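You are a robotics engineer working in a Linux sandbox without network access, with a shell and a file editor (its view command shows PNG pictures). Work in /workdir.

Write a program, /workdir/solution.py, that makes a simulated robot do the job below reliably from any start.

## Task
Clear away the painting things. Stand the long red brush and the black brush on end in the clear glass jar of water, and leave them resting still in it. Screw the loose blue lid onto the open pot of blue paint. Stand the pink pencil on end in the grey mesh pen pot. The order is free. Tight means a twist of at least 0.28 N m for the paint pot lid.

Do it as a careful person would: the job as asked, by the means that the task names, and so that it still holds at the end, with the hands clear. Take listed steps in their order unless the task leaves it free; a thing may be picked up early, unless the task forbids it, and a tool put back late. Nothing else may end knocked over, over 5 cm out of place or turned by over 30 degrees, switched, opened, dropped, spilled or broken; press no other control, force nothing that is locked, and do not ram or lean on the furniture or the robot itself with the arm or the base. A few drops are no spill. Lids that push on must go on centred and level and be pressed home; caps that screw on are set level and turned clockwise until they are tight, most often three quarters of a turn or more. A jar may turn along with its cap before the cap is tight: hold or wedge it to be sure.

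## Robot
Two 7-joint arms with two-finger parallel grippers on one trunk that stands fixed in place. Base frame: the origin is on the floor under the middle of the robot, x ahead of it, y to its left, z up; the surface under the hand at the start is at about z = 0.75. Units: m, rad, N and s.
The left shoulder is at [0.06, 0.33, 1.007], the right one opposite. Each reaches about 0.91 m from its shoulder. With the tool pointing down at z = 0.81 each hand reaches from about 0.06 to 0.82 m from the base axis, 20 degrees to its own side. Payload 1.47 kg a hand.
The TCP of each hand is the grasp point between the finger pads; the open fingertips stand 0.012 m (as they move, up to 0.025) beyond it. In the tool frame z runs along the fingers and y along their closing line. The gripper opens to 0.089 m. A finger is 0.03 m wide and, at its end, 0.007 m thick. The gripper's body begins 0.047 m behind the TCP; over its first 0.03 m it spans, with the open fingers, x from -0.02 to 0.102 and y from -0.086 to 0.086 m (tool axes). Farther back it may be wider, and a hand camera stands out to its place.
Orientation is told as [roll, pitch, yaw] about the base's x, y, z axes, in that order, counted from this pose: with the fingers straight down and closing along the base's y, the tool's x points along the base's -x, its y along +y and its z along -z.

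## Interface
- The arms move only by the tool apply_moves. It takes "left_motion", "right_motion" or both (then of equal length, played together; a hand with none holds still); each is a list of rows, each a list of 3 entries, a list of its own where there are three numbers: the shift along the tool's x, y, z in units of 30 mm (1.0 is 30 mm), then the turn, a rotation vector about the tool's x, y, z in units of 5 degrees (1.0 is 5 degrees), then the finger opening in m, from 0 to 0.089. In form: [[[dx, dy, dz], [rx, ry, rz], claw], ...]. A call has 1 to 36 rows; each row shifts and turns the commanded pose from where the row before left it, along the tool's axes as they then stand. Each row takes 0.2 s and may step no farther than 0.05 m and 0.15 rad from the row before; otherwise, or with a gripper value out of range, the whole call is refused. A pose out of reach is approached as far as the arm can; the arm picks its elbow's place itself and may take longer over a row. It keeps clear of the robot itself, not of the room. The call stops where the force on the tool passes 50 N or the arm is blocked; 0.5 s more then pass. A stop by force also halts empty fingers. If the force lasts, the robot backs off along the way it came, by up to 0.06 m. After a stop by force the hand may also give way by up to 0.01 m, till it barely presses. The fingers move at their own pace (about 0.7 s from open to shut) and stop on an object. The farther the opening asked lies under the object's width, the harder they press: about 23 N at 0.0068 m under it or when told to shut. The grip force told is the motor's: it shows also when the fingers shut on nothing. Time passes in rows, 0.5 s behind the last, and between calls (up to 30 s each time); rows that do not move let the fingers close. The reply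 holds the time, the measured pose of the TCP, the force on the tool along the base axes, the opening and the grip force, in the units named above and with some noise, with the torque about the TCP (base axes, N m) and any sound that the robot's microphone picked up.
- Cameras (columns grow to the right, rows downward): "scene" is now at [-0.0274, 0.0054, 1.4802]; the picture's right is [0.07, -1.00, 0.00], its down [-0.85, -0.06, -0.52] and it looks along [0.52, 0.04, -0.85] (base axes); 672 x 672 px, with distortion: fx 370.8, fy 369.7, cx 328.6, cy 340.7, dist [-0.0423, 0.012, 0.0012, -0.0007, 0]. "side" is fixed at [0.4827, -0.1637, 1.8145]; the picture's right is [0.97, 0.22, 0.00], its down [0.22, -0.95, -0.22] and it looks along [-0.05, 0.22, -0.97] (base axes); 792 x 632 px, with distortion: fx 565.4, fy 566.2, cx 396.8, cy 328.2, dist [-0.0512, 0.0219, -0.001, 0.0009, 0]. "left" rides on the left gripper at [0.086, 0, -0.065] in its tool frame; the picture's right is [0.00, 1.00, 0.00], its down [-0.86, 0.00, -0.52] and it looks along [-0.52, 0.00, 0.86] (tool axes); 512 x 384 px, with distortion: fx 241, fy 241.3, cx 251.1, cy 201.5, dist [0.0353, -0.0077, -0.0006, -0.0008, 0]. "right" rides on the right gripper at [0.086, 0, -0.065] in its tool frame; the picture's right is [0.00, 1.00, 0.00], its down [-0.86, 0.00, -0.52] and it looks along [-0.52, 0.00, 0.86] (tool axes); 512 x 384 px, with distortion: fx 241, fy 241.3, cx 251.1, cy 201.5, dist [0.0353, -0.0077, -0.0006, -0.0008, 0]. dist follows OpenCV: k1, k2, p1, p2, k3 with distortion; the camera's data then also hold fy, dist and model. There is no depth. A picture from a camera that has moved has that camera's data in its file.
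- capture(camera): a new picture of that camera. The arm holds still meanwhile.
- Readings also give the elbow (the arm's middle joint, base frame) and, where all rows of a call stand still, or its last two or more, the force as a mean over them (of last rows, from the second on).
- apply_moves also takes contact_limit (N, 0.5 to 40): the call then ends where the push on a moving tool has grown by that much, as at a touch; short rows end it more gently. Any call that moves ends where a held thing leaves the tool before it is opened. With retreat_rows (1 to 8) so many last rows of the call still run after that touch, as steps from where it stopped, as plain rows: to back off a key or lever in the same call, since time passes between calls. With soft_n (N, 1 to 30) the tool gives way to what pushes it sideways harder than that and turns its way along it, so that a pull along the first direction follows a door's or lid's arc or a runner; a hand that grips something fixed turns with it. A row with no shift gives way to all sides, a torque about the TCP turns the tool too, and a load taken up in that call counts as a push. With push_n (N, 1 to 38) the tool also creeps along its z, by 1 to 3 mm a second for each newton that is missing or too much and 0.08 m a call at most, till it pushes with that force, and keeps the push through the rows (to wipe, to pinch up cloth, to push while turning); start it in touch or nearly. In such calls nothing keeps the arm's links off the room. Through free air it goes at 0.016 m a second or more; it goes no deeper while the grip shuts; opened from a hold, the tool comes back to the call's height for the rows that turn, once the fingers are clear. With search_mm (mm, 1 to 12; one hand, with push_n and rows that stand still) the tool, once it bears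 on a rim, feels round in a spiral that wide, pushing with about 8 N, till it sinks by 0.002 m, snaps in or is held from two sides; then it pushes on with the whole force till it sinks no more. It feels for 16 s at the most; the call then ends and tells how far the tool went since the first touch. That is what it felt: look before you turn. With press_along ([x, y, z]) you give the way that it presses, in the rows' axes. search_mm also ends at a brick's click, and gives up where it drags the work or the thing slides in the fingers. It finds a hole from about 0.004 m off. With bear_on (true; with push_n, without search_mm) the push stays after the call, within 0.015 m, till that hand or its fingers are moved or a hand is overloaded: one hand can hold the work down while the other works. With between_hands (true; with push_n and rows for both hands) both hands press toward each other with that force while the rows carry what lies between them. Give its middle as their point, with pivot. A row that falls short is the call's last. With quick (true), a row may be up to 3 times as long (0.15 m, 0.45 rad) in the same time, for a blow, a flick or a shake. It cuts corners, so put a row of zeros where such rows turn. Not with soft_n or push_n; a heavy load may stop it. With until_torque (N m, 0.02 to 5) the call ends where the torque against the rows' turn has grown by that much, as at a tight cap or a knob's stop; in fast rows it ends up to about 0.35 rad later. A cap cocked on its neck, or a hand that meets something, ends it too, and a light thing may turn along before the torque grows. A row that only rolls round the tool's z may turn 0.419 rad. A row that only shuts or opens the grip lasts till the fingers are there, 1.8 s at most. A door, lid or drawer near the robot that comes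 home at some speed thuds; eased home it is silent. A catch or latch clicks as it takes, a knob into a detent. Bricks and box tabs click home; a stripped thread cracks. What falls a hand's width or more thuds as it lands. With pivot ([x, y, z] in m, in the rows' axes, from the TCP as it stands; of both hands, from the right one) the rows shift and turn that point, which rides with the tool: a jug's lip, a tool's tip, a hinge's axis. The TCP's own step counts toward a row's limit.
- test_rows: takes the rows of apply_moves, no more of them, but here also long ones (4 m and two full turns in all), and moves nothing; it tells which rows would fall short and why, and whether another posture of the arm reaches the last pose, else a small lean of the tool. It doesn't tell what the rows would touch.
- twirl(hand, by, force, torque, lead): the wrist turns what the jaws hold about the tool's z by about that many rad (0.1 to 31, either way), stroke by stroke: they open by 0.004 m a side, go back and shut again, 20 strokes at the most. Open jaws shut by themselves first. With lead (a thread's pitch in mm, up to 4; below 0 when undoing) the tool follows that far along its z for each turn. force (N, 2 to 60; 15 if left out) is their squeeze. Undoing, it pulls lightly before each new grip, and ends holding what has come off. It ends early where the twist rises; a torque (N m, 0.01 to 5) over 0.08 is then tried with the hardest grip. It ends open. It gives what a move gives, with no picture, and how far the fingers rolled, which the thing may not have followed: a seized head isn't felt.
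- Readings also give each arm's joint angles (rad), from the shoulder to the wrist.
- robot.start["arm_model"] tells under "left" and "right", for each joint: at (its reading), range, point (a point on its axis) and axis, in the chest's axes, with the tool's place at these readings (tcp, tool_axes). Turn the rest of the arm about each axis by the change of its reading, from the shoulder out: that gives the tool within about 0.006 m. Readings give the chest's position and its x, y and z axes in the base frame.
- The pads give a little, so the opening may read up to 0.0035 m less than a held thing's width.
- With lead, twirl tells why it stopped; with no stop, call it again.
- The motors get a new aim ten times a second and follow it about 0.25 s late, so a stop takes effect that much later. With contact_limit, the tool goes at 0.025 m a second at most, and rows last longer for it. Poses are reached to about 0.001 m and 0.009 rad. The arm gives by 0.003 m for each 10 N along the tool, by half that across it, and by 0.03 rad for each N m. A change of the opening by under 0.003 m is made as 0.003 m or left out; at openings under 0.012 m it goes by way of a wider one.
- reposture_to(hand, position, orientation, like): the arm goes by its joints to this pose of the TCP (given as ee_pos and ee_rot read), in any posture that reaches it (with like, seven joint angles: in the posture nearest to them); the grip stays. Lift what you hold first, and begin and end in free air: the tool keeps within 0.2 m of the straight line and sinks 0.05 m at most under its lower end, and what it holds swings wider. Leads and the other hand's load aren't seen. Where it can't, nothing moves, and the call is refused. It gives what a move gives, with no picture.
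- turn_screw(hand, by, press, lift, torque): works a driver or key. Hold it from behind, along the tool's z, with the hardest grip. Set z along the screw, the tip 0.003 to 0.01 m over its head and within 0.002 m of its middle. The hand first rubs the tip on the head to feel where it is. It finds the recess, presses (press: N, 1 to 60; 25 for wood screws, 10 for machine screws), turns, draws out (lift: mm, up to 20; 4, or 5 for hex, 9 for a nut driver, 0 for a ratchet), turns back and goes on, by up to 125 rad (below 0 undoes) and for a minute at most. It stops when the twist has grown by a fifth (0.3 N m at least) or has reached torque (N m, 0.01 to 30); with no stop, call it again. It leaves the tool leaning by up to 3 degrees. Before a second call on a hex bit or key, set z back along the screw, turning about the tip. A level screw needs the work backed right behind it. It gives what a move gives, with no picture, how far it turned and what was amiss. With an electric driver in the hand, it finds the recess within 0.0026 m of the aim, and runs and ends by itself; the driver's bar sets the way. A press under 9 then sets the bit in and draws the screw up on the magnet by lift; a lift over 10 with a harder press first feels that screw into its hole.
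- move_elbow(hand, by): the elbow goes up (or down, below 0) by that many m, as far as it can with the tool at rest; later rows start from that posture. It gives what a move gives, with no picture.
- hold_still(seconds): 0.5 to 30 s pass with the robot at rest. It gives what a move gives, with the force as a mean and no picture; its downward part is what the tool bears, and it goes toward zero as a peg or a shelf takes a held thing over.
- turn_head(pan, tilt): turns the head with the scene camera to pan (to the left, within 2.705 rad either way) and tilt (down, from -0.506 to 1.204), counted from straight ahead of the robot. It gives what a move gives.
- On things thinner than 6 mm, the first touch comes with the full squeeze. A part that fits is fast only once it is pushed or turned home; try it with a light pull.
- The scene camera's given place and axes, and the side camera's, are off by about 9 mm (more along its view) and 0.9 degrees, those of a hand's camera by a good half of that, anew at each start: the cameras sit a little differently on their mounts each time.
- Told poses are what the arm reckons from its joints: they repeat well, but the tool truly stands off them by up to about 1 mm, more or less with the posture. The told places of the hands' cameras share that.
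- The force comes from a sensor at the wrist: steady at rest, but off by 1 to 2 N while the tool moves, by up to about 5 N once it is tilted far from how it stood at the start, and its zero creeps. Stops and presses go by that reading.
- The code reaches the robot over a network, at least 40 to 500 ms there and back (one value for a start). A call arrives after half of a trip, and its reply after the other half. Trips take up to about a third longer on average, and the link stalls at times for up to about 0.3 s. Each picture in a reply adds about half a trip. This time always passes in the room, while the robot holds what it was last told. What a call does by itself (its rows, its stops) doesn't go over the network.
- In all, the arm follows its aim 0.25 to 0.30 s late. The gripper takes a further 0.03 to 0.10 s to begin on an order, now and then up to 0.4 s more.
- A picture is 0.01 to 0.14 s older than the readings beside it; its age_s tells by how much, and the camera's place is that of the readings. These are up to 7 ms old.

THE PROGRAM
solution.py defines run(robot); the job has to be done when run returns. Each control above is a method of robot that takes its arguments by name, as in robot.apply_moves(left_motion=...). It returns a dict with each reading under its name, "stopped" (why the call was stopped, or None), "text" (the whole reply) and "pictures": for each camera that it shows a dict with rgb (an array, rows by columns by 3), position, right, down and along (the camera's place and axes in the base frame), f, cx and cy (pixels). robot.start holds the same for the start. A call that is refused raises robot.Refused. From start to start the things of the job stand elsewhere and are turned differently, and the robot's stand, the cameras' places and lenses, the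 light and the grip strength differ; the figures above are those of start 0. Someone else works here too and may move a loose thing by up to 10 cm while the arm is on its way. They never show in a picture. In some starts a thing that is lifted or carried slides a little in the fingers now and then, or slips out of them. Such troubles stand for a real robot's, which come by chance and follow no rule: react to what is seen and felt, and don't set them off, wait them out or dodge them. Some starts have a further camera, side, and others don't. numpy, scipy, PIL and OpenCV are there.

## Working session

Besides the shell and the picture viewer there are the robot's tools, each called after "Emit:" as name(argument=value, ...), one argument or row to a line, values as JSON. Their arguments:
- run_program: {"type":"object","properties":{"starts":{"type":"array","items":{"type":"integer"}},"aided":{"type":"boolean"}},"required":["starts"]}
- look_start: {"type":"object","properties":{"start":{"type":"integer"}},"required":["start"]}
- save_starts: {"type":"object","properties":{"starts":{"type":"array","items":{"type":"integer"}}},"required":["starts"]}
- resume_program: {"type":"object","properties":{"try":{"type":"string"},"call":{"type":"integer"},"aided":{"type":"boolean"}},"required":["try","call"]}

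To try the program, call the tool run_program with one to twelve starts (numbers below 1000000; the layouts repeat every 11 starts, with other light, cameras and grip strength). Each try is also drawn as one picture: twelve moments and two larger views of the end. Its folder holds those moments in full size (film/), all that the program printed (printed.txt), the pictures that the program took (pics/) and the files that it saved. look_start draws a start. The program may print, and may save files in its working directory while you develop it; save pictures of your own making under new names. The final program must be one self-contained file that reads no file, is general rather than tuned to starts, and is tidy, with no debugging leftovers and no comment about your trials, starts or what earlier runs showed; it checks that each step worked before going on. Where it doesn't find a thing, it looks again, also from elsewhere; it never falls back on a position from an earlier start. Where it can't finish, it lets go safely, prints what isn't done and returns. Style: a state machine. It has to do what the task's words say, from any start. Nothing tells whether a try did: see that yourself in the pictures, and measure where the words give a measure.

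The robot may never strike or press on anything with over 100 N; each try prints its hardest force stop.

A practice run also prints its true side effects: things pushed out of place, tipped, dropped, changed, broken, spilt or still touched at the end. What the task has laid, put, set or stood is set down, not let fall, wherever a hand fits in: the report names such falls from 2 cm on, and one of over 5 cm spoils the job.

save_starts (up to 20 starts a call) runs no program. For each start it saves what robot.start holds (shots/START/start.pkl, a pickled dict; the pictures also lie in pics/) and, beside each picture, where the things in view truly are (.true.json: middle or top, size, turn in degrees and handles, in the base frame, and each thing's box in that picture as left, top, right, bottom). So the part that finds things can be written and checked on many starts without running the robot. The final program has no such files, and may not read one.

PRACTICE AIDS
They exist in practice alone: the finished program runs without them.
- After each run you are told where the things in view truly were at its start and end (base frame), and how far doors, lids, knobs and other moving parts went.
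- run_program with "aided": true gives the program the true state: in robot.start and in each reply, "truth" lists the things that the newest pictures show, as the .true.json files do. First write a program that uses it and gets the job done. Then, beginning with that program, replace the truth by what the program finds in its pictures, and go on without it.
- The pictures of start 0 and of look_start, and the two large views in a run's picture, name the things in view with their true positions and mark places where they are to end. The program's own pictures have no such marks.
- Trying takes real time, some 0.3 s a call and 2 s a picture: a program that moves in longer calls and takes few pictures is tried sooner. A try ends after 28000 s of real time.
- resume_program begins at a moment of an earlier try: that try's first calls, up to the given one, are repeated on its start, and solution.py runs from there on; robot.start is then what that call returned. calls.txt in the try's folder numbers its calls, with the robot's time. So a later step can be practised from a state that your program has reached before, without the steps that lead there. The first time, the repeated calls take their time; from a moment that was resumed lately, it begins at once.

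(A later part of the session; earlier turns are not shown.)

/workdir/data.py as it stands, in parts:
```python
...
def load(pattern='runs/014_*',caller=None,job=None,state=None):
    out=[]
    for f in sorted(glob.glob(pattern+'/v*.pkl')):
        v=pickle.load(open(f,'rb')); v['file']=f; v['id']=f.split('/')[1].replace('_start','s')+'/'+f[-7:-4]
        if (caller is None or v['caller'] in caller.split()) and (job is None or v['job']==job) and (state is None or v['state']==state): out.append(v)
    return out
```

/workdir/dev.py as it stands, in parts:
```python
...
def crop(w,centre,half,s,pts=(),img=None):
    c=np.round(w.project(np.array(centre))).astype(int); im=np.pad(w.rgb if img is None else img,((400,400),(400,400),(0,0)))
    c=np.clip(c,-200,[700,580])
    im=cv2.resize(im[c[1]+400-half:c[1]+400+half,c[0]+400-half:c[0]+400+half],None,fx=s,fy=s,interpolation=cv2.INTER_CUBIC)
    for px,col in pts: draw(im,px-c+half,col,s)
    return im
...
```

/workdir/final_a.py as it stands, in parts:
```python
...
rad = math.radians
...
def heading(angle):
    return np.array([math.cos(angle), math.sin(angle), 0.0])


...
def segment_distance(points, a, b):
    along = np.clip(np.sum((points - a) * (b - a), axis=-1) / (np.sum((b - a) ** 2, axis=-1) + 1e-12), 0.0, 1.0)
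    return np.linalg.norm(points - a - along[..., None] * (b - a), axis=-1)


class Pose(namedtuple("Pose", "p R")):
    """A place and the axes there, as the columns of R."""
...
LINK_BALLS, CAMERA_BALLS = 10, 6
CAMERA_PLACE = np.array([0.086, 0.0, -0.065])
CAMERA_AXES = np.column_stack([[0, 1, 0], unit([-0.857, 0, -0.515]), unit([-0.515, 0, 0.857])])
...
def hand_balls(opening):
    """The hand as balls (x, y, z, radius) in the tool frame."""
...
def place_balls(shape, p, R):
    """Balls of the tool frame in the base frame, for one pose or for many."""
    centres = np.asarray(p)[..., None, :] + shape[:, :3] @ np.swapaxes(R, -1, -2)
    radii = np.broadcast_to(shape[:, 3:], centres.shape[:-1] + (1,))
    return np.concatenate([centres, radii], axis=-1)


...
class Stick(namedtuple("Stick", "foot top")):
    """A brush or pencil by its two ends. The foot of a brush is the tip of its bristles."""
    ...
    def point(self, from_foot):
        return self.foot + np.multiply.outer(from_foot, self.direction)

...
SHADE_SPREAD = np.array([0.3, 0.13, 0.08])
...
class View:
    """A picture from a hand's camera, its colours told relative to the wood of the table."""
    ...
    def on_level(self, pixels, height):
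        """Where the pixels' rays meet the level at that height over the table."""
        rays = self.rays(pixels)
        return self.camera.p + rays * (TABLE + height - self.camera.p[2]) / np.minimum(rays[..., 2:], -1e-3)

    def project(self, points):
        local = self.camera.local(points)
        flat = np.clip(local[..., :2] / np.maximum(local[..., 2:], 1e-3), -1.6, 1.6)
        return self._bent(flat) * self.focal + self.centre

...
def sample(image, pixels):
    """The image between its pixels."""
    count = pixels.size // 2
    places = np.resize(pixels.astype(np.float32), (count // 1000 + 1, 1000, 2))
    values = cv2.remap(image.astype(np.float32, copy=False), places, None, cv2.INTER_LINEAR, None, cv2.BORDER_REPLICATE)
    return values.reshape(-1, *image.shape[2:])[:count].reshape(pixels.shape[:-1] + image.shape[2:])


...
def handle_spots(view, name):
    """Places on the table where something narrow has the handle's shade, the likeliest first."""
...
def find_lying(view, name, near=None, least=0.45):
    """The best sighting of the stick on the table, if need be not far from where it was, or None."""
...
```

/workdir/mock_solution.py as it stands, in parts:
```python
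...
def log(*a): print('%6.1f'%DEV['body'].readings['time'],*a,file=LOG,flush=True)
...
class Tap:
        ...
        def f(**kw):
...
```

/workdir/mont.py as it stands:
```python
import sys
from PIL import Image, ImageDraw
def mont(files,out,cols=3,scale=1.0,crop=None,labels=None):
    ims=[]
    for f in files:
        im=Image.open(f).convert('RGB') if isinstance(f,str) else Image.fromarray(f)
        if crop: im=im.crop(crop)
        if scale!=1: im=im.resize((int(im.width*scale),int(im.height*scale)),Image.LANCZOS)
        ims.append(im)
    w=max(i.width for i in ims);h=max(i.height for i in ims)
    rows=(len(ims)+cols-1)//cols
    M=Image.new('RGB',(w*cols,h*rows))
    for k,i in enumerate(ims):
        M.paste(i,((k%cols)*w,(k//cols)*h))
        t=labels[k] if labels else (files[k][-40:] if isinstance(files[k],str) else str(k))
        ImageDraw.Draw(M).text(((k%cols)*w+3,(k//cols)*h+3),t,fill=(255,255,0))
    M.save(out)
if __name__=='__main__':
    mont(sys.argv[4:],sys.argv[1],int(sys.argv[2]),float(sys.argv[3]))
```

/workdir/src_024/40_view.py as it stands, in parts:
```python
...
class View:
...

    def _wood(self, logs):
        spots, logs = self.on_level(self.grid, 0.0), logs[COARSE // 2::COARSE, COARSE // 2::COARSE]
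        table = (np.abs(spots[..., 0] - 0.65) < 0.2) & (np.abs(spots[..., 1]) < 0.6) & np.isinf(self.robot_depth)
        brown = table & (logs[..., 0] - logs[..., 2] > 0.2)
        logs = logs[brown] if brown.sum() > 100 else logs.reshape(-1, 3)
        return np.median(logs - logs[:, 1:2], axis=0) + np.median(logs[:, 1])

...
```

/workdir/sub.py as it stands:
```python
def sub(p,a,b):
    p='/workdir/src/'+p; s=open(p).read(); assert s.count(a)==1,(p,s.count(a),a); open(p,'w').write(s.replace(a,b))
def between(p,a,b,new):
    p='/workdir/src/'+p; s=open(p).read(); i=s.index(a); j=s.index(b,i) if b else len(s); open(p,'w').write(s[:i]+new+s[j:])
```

View /workdir/v/a.png

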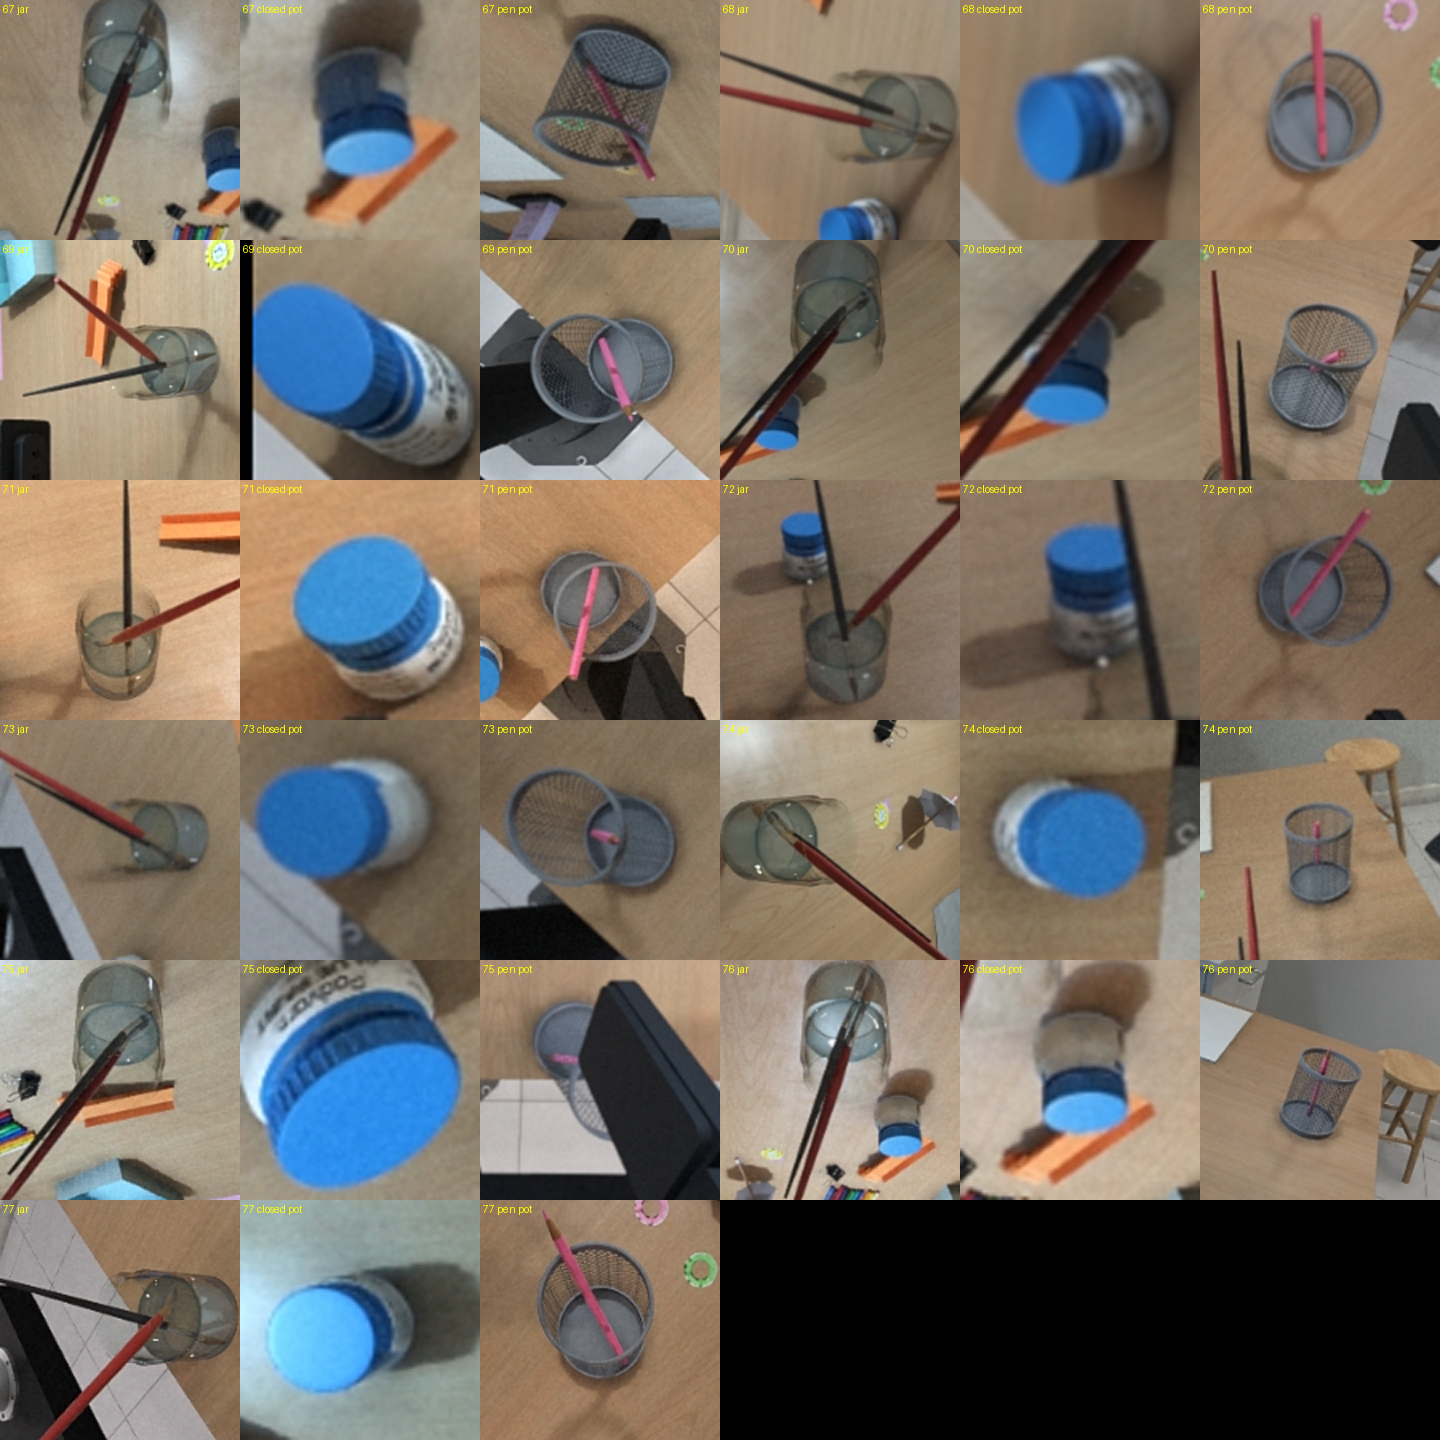

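```bash
cd /workdir && ls runs/026_start77/pics/*.png | xargs -n1 basename | tr '\n' ' '; echo; grep capture runs/026_start77/calls.txt | awk '{printf "%s@%s ",$1,$2}'; python3 - <<'E'
import glob,os,sys
sys.path.insert(0,'/workdir')
from mont import mont
fs=sorted(glob.glob('runs/026_start77/pics/*.png'),key=lambda f:int(os.path.basename(f).split('_')[0]))
caps=[l.split() for l in open('runs/026_start77/calls.txt') if 'capture' in l]
fs=fs[4:]
sel=[(f,c[1]) for f,c in zip(fs,caps) if 287<float(c[1])<387]
mont([f for f,_ in sel],'v/a.png',4,0.75,labels=[t for _,t in sel])
E
```

```text
000_left.png 000_right.png 000_scene.png 000_side.png 004_left.png 008_left.png 011_left.png 013_left.png 015_left.png 018_left.png 022_right.png 026_right.png 029_right.png 031_right.png 033_right.png 036_right.png 040_left.png 042_left.png 046_right.png 048_right.png 052_left.png 055_left.png 057_left.png 060_left.png 064_right.png 066_right.png 069_right.png 074_left.png 075_left.png 085_left.png 094_left.png 101_left.png 110_left.png 114_left.png 165_left.png 170_right.png 178_right.png 187_left.png 193_left.png 199_left.png 200_right.png 202_left.png 203_right.png 209_right.png 217_right.png 221_right.png 229_left.png 231_left.png 234_right.png 236_right.png 240_left.png 242_left.png 244_left.png 247_left.png 250_right.png 252_right.png 254_right.png 258_right.png 265_right.png 272_left.png 279_left.png 284_left.png 291_left.png 292_right.png 294_left.png 295_right.png 299_left.png 307_left.png 314_right.png 319_right.png 326_left.png 327_right.png 329_left.png 330_right.png 333_left.png 335_left.png 338_right.png 340_right.png 
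3@5.5 7@9.2 9@11.3 11@13.5 13@15.7 15@17.9 18@23.6 22@26.5 24@28.7 26@30.9 28@33.1 30@35.3 33@41.1 35@42.9 38@47.3 40@48.9 43@60.1 45@70.5 47@73.0 49@75.6 52@80.6 54@83.2 56@85.8 60@111.8 61@112.5 69@124.3 77@135.1 83@147.0 90@162.2 94@169.3 140@222.0 144@230.8 151@243.7 158@260.3 163@269.2 169@276.8 170@277.0 172@279.5 173@279.7 178@288.2 185@299.0 189@302.0 196@317.0 198@319.0 201@324.2 203@326.0 206@338.4 208@349.0 210@351.4 212@353.9 215@359.2 217@362.6 219@365.2 222@385.5 229@396.4 235@408.1 242@419.4 247@427.3 253@434.9 254@435.0 256@437.5 257@437.6 261@444.1 268@454.9 275@464.4 280@472.8 286@480.4 287@480.6 289@483.0 290@483.1 293@488.8 295@490.4 298@495.1 300@497.6 
```

View /workdir/v/a.png

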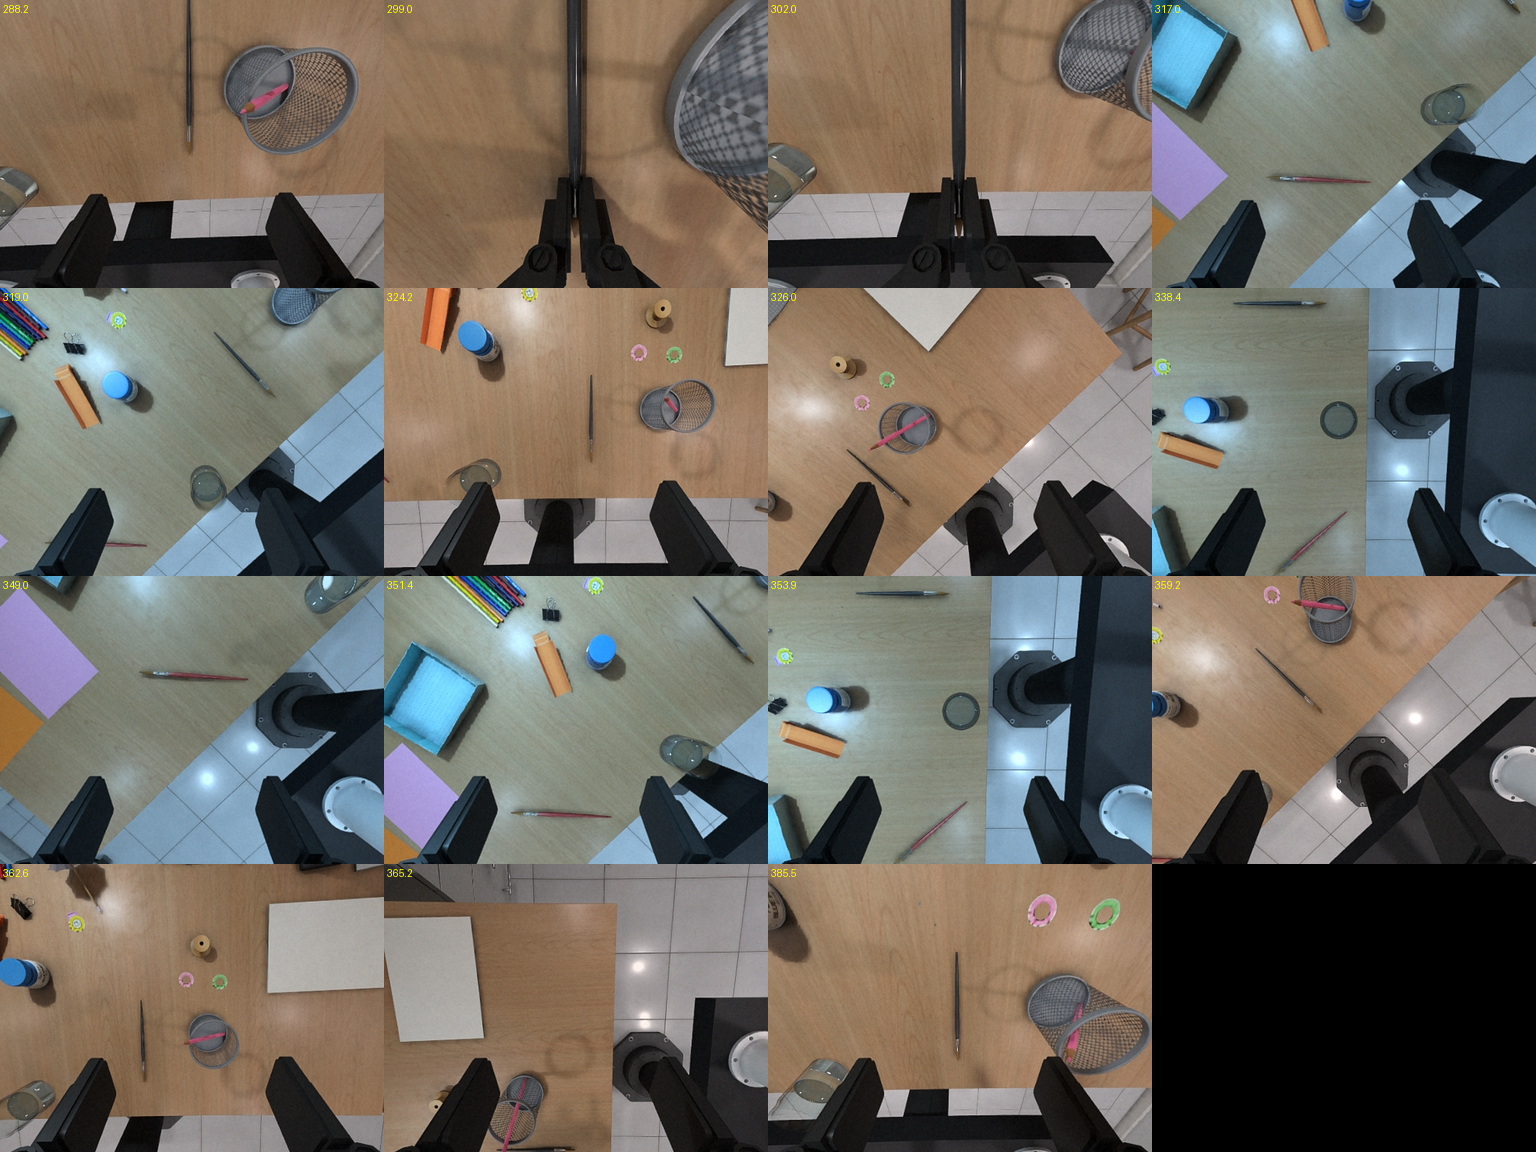

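```bash
cd /workdir && cat > v/plain.py <<'E'
import sys; sys.path.insert(0,'/workdir')
from dev import *
import json
from PIL import Image
def pview(f):
    j=json.load(open(f[:-4]+'.json')); j['rgb']=np.array(Image.open(f).convert('RGB'))
    cam=Pose(np.array(j['position']),Rotation.from_matrix(np.column_stack([j['right'],j['down'],j['along']])).as_matrix())
    R=cam.R@CAMERA_AXES.T; tool=Pose(cam.p-R@CAMERA_PLACE,R)
    w=View(j,np.zeros(6),place_balls(hand_balls(0.089),*tool)[:-CAMERA_BALLS]); w.rgb=j['rgb']; return w
E
cat > v/m8.py <<'E'
import sys; sys.path.insert(0,'/workdir/v')
from plain import *
ims=[];lab=[]
c=np.array([.508,.383,.755]); d=heading(rad(42))*0.1125; true=Stick(c+d,c-d)
for n in ('040','052','055','057','229','240','242','244','299'):
    w=pview('runs/026_start77/pics/%s_left.png'%n)
    s=find_lying(w,'red brush',None,-1)
    sp=handle_spots(w,'red brush'); 
    pts=(s.place if s and np.linalg.norm(s.place.middle-c)<0.03 else true).point(np.linspace(0.07,0.2,14))
    sh=sample(w.shades,w.project(pts))*SHADE_SPREAD
    print(n,s and (round(s.score,2),s.place.middle),len(sp),np.sum(segment_distance(sp,*true)<0.012),np.median(sh,axis=0))
    ims.append(crop(w,c,90,2.6)); lab.append('%s %s'%(n,s and round(s.score,2)))
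mont(ims,'v/a.png',3,1.0,labels=lab)
E
python3 v/m8.py; cat data.py
```

```text
040 None 56 42 [-0.2327  0.5322 -0.0418]
052 (0.08, array([0.8155, 0.1786, 0.7539])) 49 15 [-0.3236  0.502   0.014 ]
055 (0.56, array([0.5029, 0.3883, 0.7539])) 59 56 [-0.49   -0.6391  0.3133]
057 None 69 43 [-0.2507  0.5282 -0.0387]
229 None 66 50 [-0.2144  0.5184 -0.0418]
240 (0.07, array([0.8148, 0.1783, 0.7539])) 48 19 [-0.2819  0.5191  0.0078]
242 (0.58, array([0.5029, 0.3878, 0.7539])) 60 57 [-0.4914 -0.6274  0.3228]
244 None 68 38 [-0.2705  0.5186 -0.0397]
299 (0.81, array([0.5192, 0.3897, 0.7539])) 74 71 [-0.3134 -0.3055  0.3483]
import glob,pickle,numpy as np
def load(pattern='runs/014_*',caller=None,job=None,state=None):
    out=[]
    for f in sorted(glob.glob(pattern+'/v*.pkl')):
        v=pickle.load(open(f,'rb')); v['file']=f; v['id']=f.split('/')[1].replace('_start','s')+'/'+f[-7:-4]
        if (caller is None or v['caller'] in caller.split()) and (job is None or v['job']==job) and (state is None or v['state']==state): out.append(v)
    return out
```

View /workdir/v/a.png

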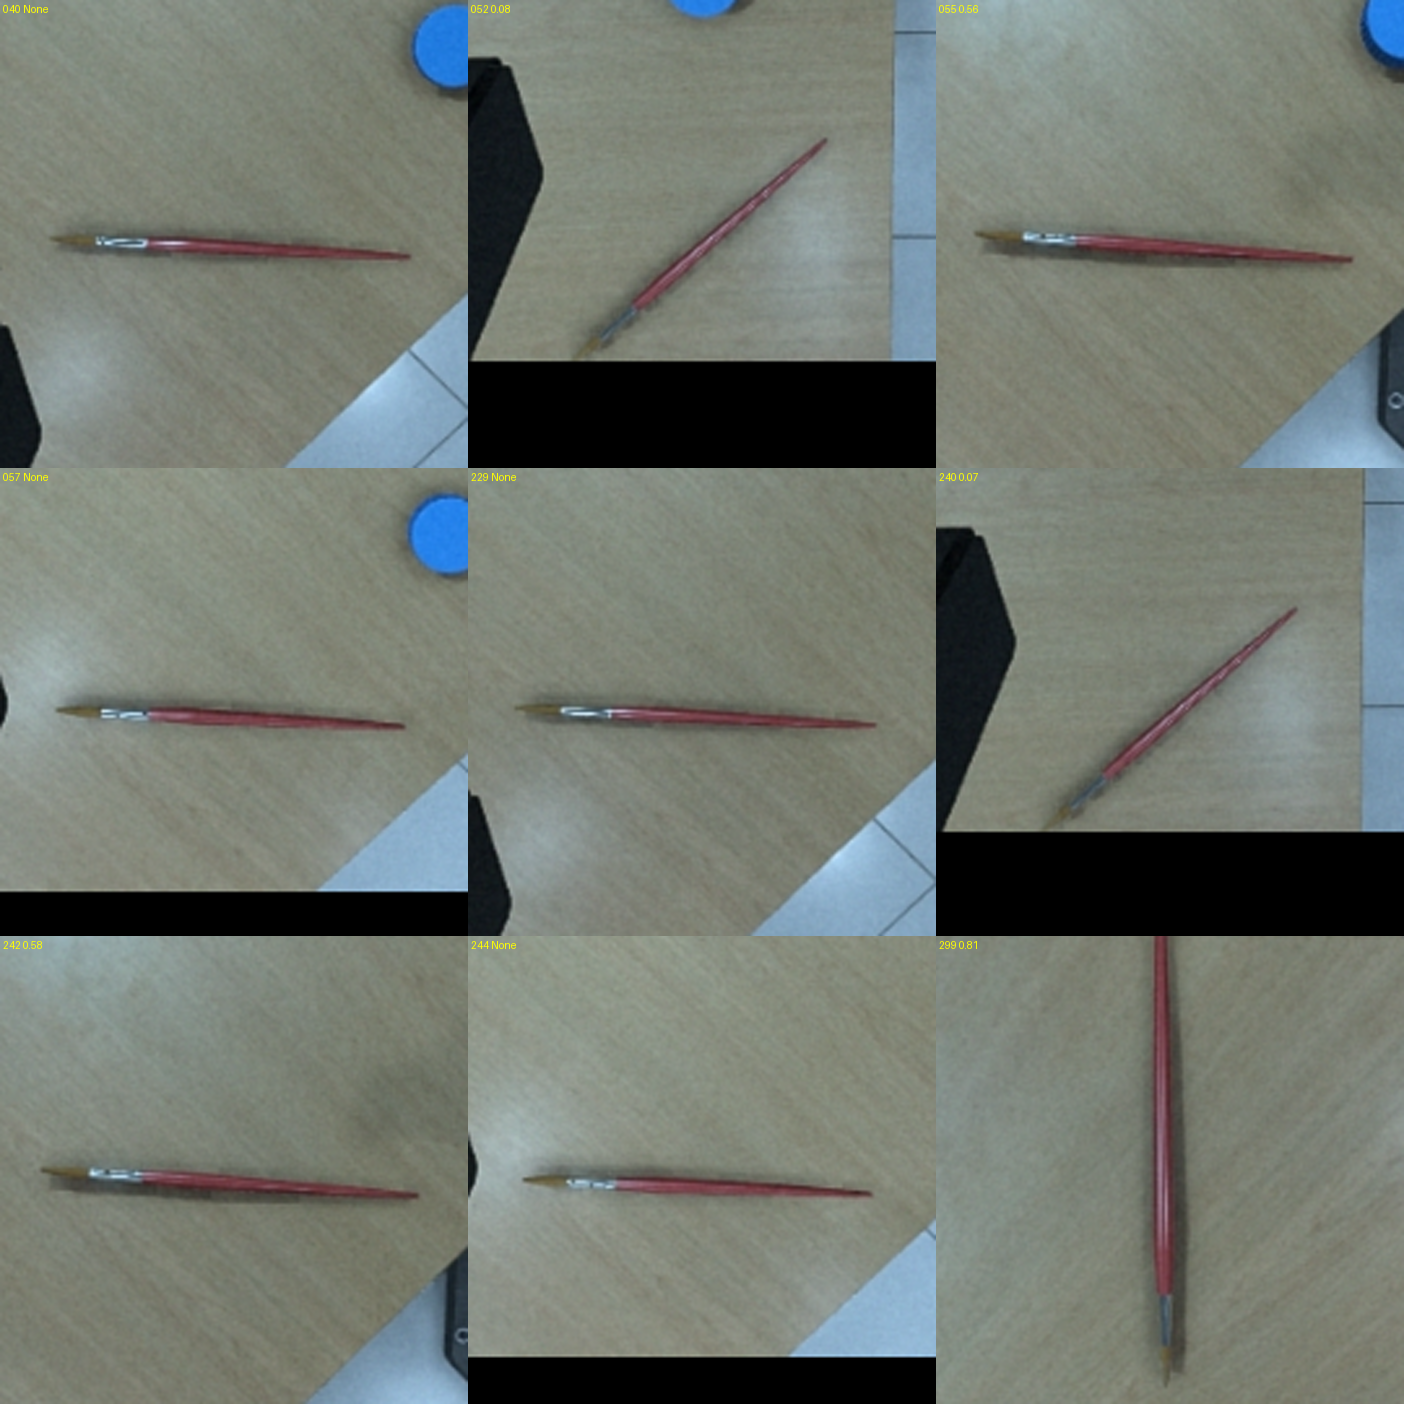

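```bash
cd /workdir && nproc && cat > v/t_wood.py <<'E'
import sys; sys.path.insert(0,'/workdir/v')
from plain import *
from multiprocessing import Pool
cv2.setNumThreads(1)
def cells(f):
    w=pview(f); logs=np.log(cv2.GaussianBlur(w.rgb.astype(np.float32),(0,0),0.6)+8)[2::4,2::4]
    spots=w.on_level(w.grid,0.0)
    table=(np.abs(spots[...,0]-0.65)<0.2)&(np.abs(spots[...,1])<0.6)&np.isinf(w.robot_depth)
    return f,logs.astype(np.float16),table,np.isinf(w.robot_depth)
if __name__=='__main__':
    fs=[f for t in ('017','022','023','024','026') for f in sorted(glob.glob('runs/%s_*/pics/*.png'%t)) if '/000_' not in f]
    print(len(fs))
    with Pool() as p: out=p.map(cells,fs,20)
    pickle.dump(out,open('/tmp/wood.pkl','wb'))
E
time python3 v/t_wood.py; cat > v/t_wood2.py <<'E'
import pickle,numpy as np,collections
np.set_printoptions(precision=2,suppress=True,linewidth=170,legacy='1.25')
D=pickle.load(open('/tmp/wood.pkl','rb'))
def chroma(l): return np.median(l-l[:,1:2],axis=0)[[0,2]]
def old(l,t):
    b=t&(l[...,0]-l[...,2]>0.2); return chroma(l[b] if b.sum()>100 else l.reshape(-1,3))
def plain(l,t): return chroma(l[t] if t.sum()>100 else l.reshape(-1,3))
G=collections.defaultdict(list)
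for f,l,t,free in D: G[f.split('/')[1],f.split('_')[-1][:-4]].append((f,l.astype(np.float32),t))
if __name__=='__main__':
    rb=[];res={'old':[],'plain':[]}
    for k,items in G.items():
        ref=np.median([plain(l,t) for f,l,t in items],axis=0); rb.append((round(float(ref[0]-ref[1]),2),k[0][4:],k[1]))
        for n,fn in (('old',old),('plain',plain)):
            res[n]+=[(round(float(np.abs(fn(l,t)-ref).max()),2),f[5:],int(t.sum())) for f,l,t in items]
    rb.sort(); print('wood R-B lowest',rb[:8],'highest',rb[-3:],'median',rb[len(rb)//2])
    for n,r in res.items():
        r.sort(reverse=True); print(n,[sum(x[0]>th for x in r) for th in (.05,.1,.15,.2,.3)],r[:14])
E
python3 v/t_wood2.py
```

```text
2
2905
wood R-B lowest [(0.04, 'start77', 'left'), (0.13, 'start34', 'right'), (0.15, 'start52', 'right'), (0.18, 'start75', 'right'), (0.19, 'start58', 'left'), (0.22, 'start58', 'right'), (0.24, 'start52', 'left'), (0.24, 'start66', 'right')] highest [(0.43, 'start77', 'right'), (0.45, 'start44', 'right'), (0.5, 'start71', 'right')] median (0.32, 'start68', 'right')
old [66, 35, 33, 24, 5] [(0.61, '026_start77/pics/307_left.png', 6656), (0.61, '026_start77/pics/008_left.png', 6669), (0.31, '026_start77/pics/229_left.png', 5816), (0.31, '026_start77/pics/040_left.png', 5806), (0.31, '026_start77/pics/013_left.png', 4777), (0.3, '026_start77/pics/333_left.png', 5225), (0.3, '026_start77/pics/244_left.png', 6765), (0.3, '026_start77/pics/240_left.png', 5163), (0.3, '026_start77/pics/231_left.png', 6526), (0.3, '026_start77/pics/110_left.png', 6890), (0.3, '026_start77/pics/101_left.png', 9240), (0.3, '026_start77/pics/094_left.png', 10874), (0.3, '026_start77/pics/060_left.png', 5299), (0.3, '026_start77/pics/057_left.png', 6773)]
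plain [23, 0, 0, 0, 0] [(0.08, '026_start74/pics/179_left.png', 578), (0.08, '017_start41/pics/165_left.png', 3046), (0.07, '026_start76/pics/166_left.png', 3341), (0.07, '026_start73/pics/229_right.png', 646), (0.07, '026_start67/pics/184_right.png', 3968), (0.07, '024_start5009/pics/165_left.png', 3460), (0.07, '024_start4007/pics/132_right.png', 4119), (0.07, '023_start61/pics/218_left.png', 3900), (0.07, '023_start61/pics/099_right.png', 5497), (0.07, '017_start40/pics/140_right.png', 2720), (0.07, '017_start39/pics/098_right.png', 5494), (0.06, '026_start75/pics/191_right.png', 8643), (0.06, '026_start72/pics/099_right.png', 5507), (0.06, '026_start70/pics/240_right.png', 4388)]
real	0m41.664s
user	1m5.949s
sys	0m11.950s
```

```bash
cd /workdir && cp -r src src_026 && python3 - <<'E'
from sub import *
sub('40_view.py','''        brown = table & (logs[..., 0] - logs[..., 2] > 0.2)
        logs = logs[brown] if brown.sum() > 100 else logs.reshape(-1, 3)
''','''        table &= logs[..., 2] - logs[..., 0] < 0.4
        logs = logs[table] if table.sum() > 100 else logs.reshape(-1, 3)
''')
sub('40_view.py','''    def _wood(self, logs):
''','''    def _wood(self, logs):
        """The wood's colour in this light: the usual one on the table, blue things left out."""
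''')
E
cat v/t_survey.py; ls v/*.py | tr '\n' ' '; cat > v/t_wood3.py <<'E'
import sys; sys.path.insert(0,'/workdir/v')
from t_wood2 import *
rows=[]
for k,items in G.items():
    ref=np.median([plain(l,t) for f,l,t in items],axis=0)
    lum=np.median([np.median(l[t][:,1]) for f,l,t in items if t.sum()>100])
    top=np.median([np.percentile(np.exp(l[t]).max(axis=1)-8,99) for f,l,t in items if t.sum()>100])
    rows.append((ref[0]-ref[1],ref[0]+ref[1],np.exp(lum)-8,top))
rows=np.array(rows)
for i,n in enumerate(('R-B','R+B-2G','G level','p99')): print(n,np.percentile(rows[:,i],[0,1,5,25,50,75,95,99,100]))
print('least table cells',sorted(int(t.sum()) for f,l,t,_ in D)[:10])
E
python3 v/t_wood3.py
```

```text
import sys; sys.path.insert(0,'/workdir')
from dev import *
import re
# usage: t_survey.py PATTERN [names] [maxsurveys]
def surveys(pattern,most=99):
    for d in sorted(glob.glob(pattern)):
        V={int(v['id'][-3:]):v for v in load(d,state='survey')}
        cur=[];n=0
        for l in open(d+'/log.txt'):
            if ' SURVEY ' in l: cur=[]
            m=re.search(r'view (\d+) ',l)
            if m and int(m[1]) in V: cur.append(V[int(m[1])])
            if '   scene ' in l and cur:
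                n+=1
                if n<=most: yield cur
if __name__=='__main__':
    names=sys.argv[2].split(',') if len(sys.argv)>2 else list(STICKS)
    for S in surveys(sys.argv[1],int(sys.argv[3]) if len(sys.argv)>3 else 99):
        W=[mk(v) for v in S[:4]]; T={}
        for w in W: T.update(w.truth)
        found={name: agreed(find_round(view, name) for view in W) for name in ROUNDS}
        rounds=read_rounds(W,S[0]["rounds"]); out=[]
        for name in names:
            ly=best(s for s in filter(None,(find_lying(w,name,None,0.2) for w in W)) if lies_free(s.place,rounds))
            st=STICKS[name].vessel in rounds and find_standing(W,name,rounds[STICKS[name].vessel],-9)
            t=T.get(name); up=t and t['centre'][2]>.8
            out.append('%s%s ly %.2f st %.2f%s'%(name[:3],'?' if not t else ' UP ' if up else ' dn ',ly.score if ly else 0,st.score if st else 0,' e%.0f'%(1e3*np.linalg.norm((st if up else ly).place.middle-t['centre'])) if t and (st if up else ly) else ''))
        print(S[0]['id'],' '.join('%s %.1f'%(n[:4],s.score) for n,s in found.items() if s),'|',' | '.join(out),flush=True)
v/ends.py v/m1.py v/m2.py v/m3.py v/m4.py v/m5.py v/m6.py v/m7.py v/m8.py v/plain.py v/sh.py v/t_along.py v/t_along2.py v/t_dbg.py v/t_even.py v/t_held.py v/t_hollow.py v/t_jar.py v/t_look.py v/t_lying.py v/t_mount.py v/t_open.py v/t_reach.py v/t_rival.py v/t_round.py v/t_scene.py v/t_seat.py v/t_shade.py v/t_stand.py v/t_survey.py v/t_tune.py v/t_wood.py v/t_wood2.py R-B [0.04 0.13 0.23 0.29 0.32 0.36 0.41 0.45 0.5 ]
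R+B-2G [-0.14 -0.12 -0.09 -0.07 -0.05 -0.04 -0.02 -0.01 -0.  ]
G level [ 96.22 105.71 120.17 133.13 142.16 151.22 166.94 182.52 185.57]
p99 [157.99 168.1  197.17 212.2  223.63 235.74 253.14 254.52 254.52]
least table cells [578, 646, 1955, 2009, 2040, 2049, 2061, 2097, 2114, 2122]
```

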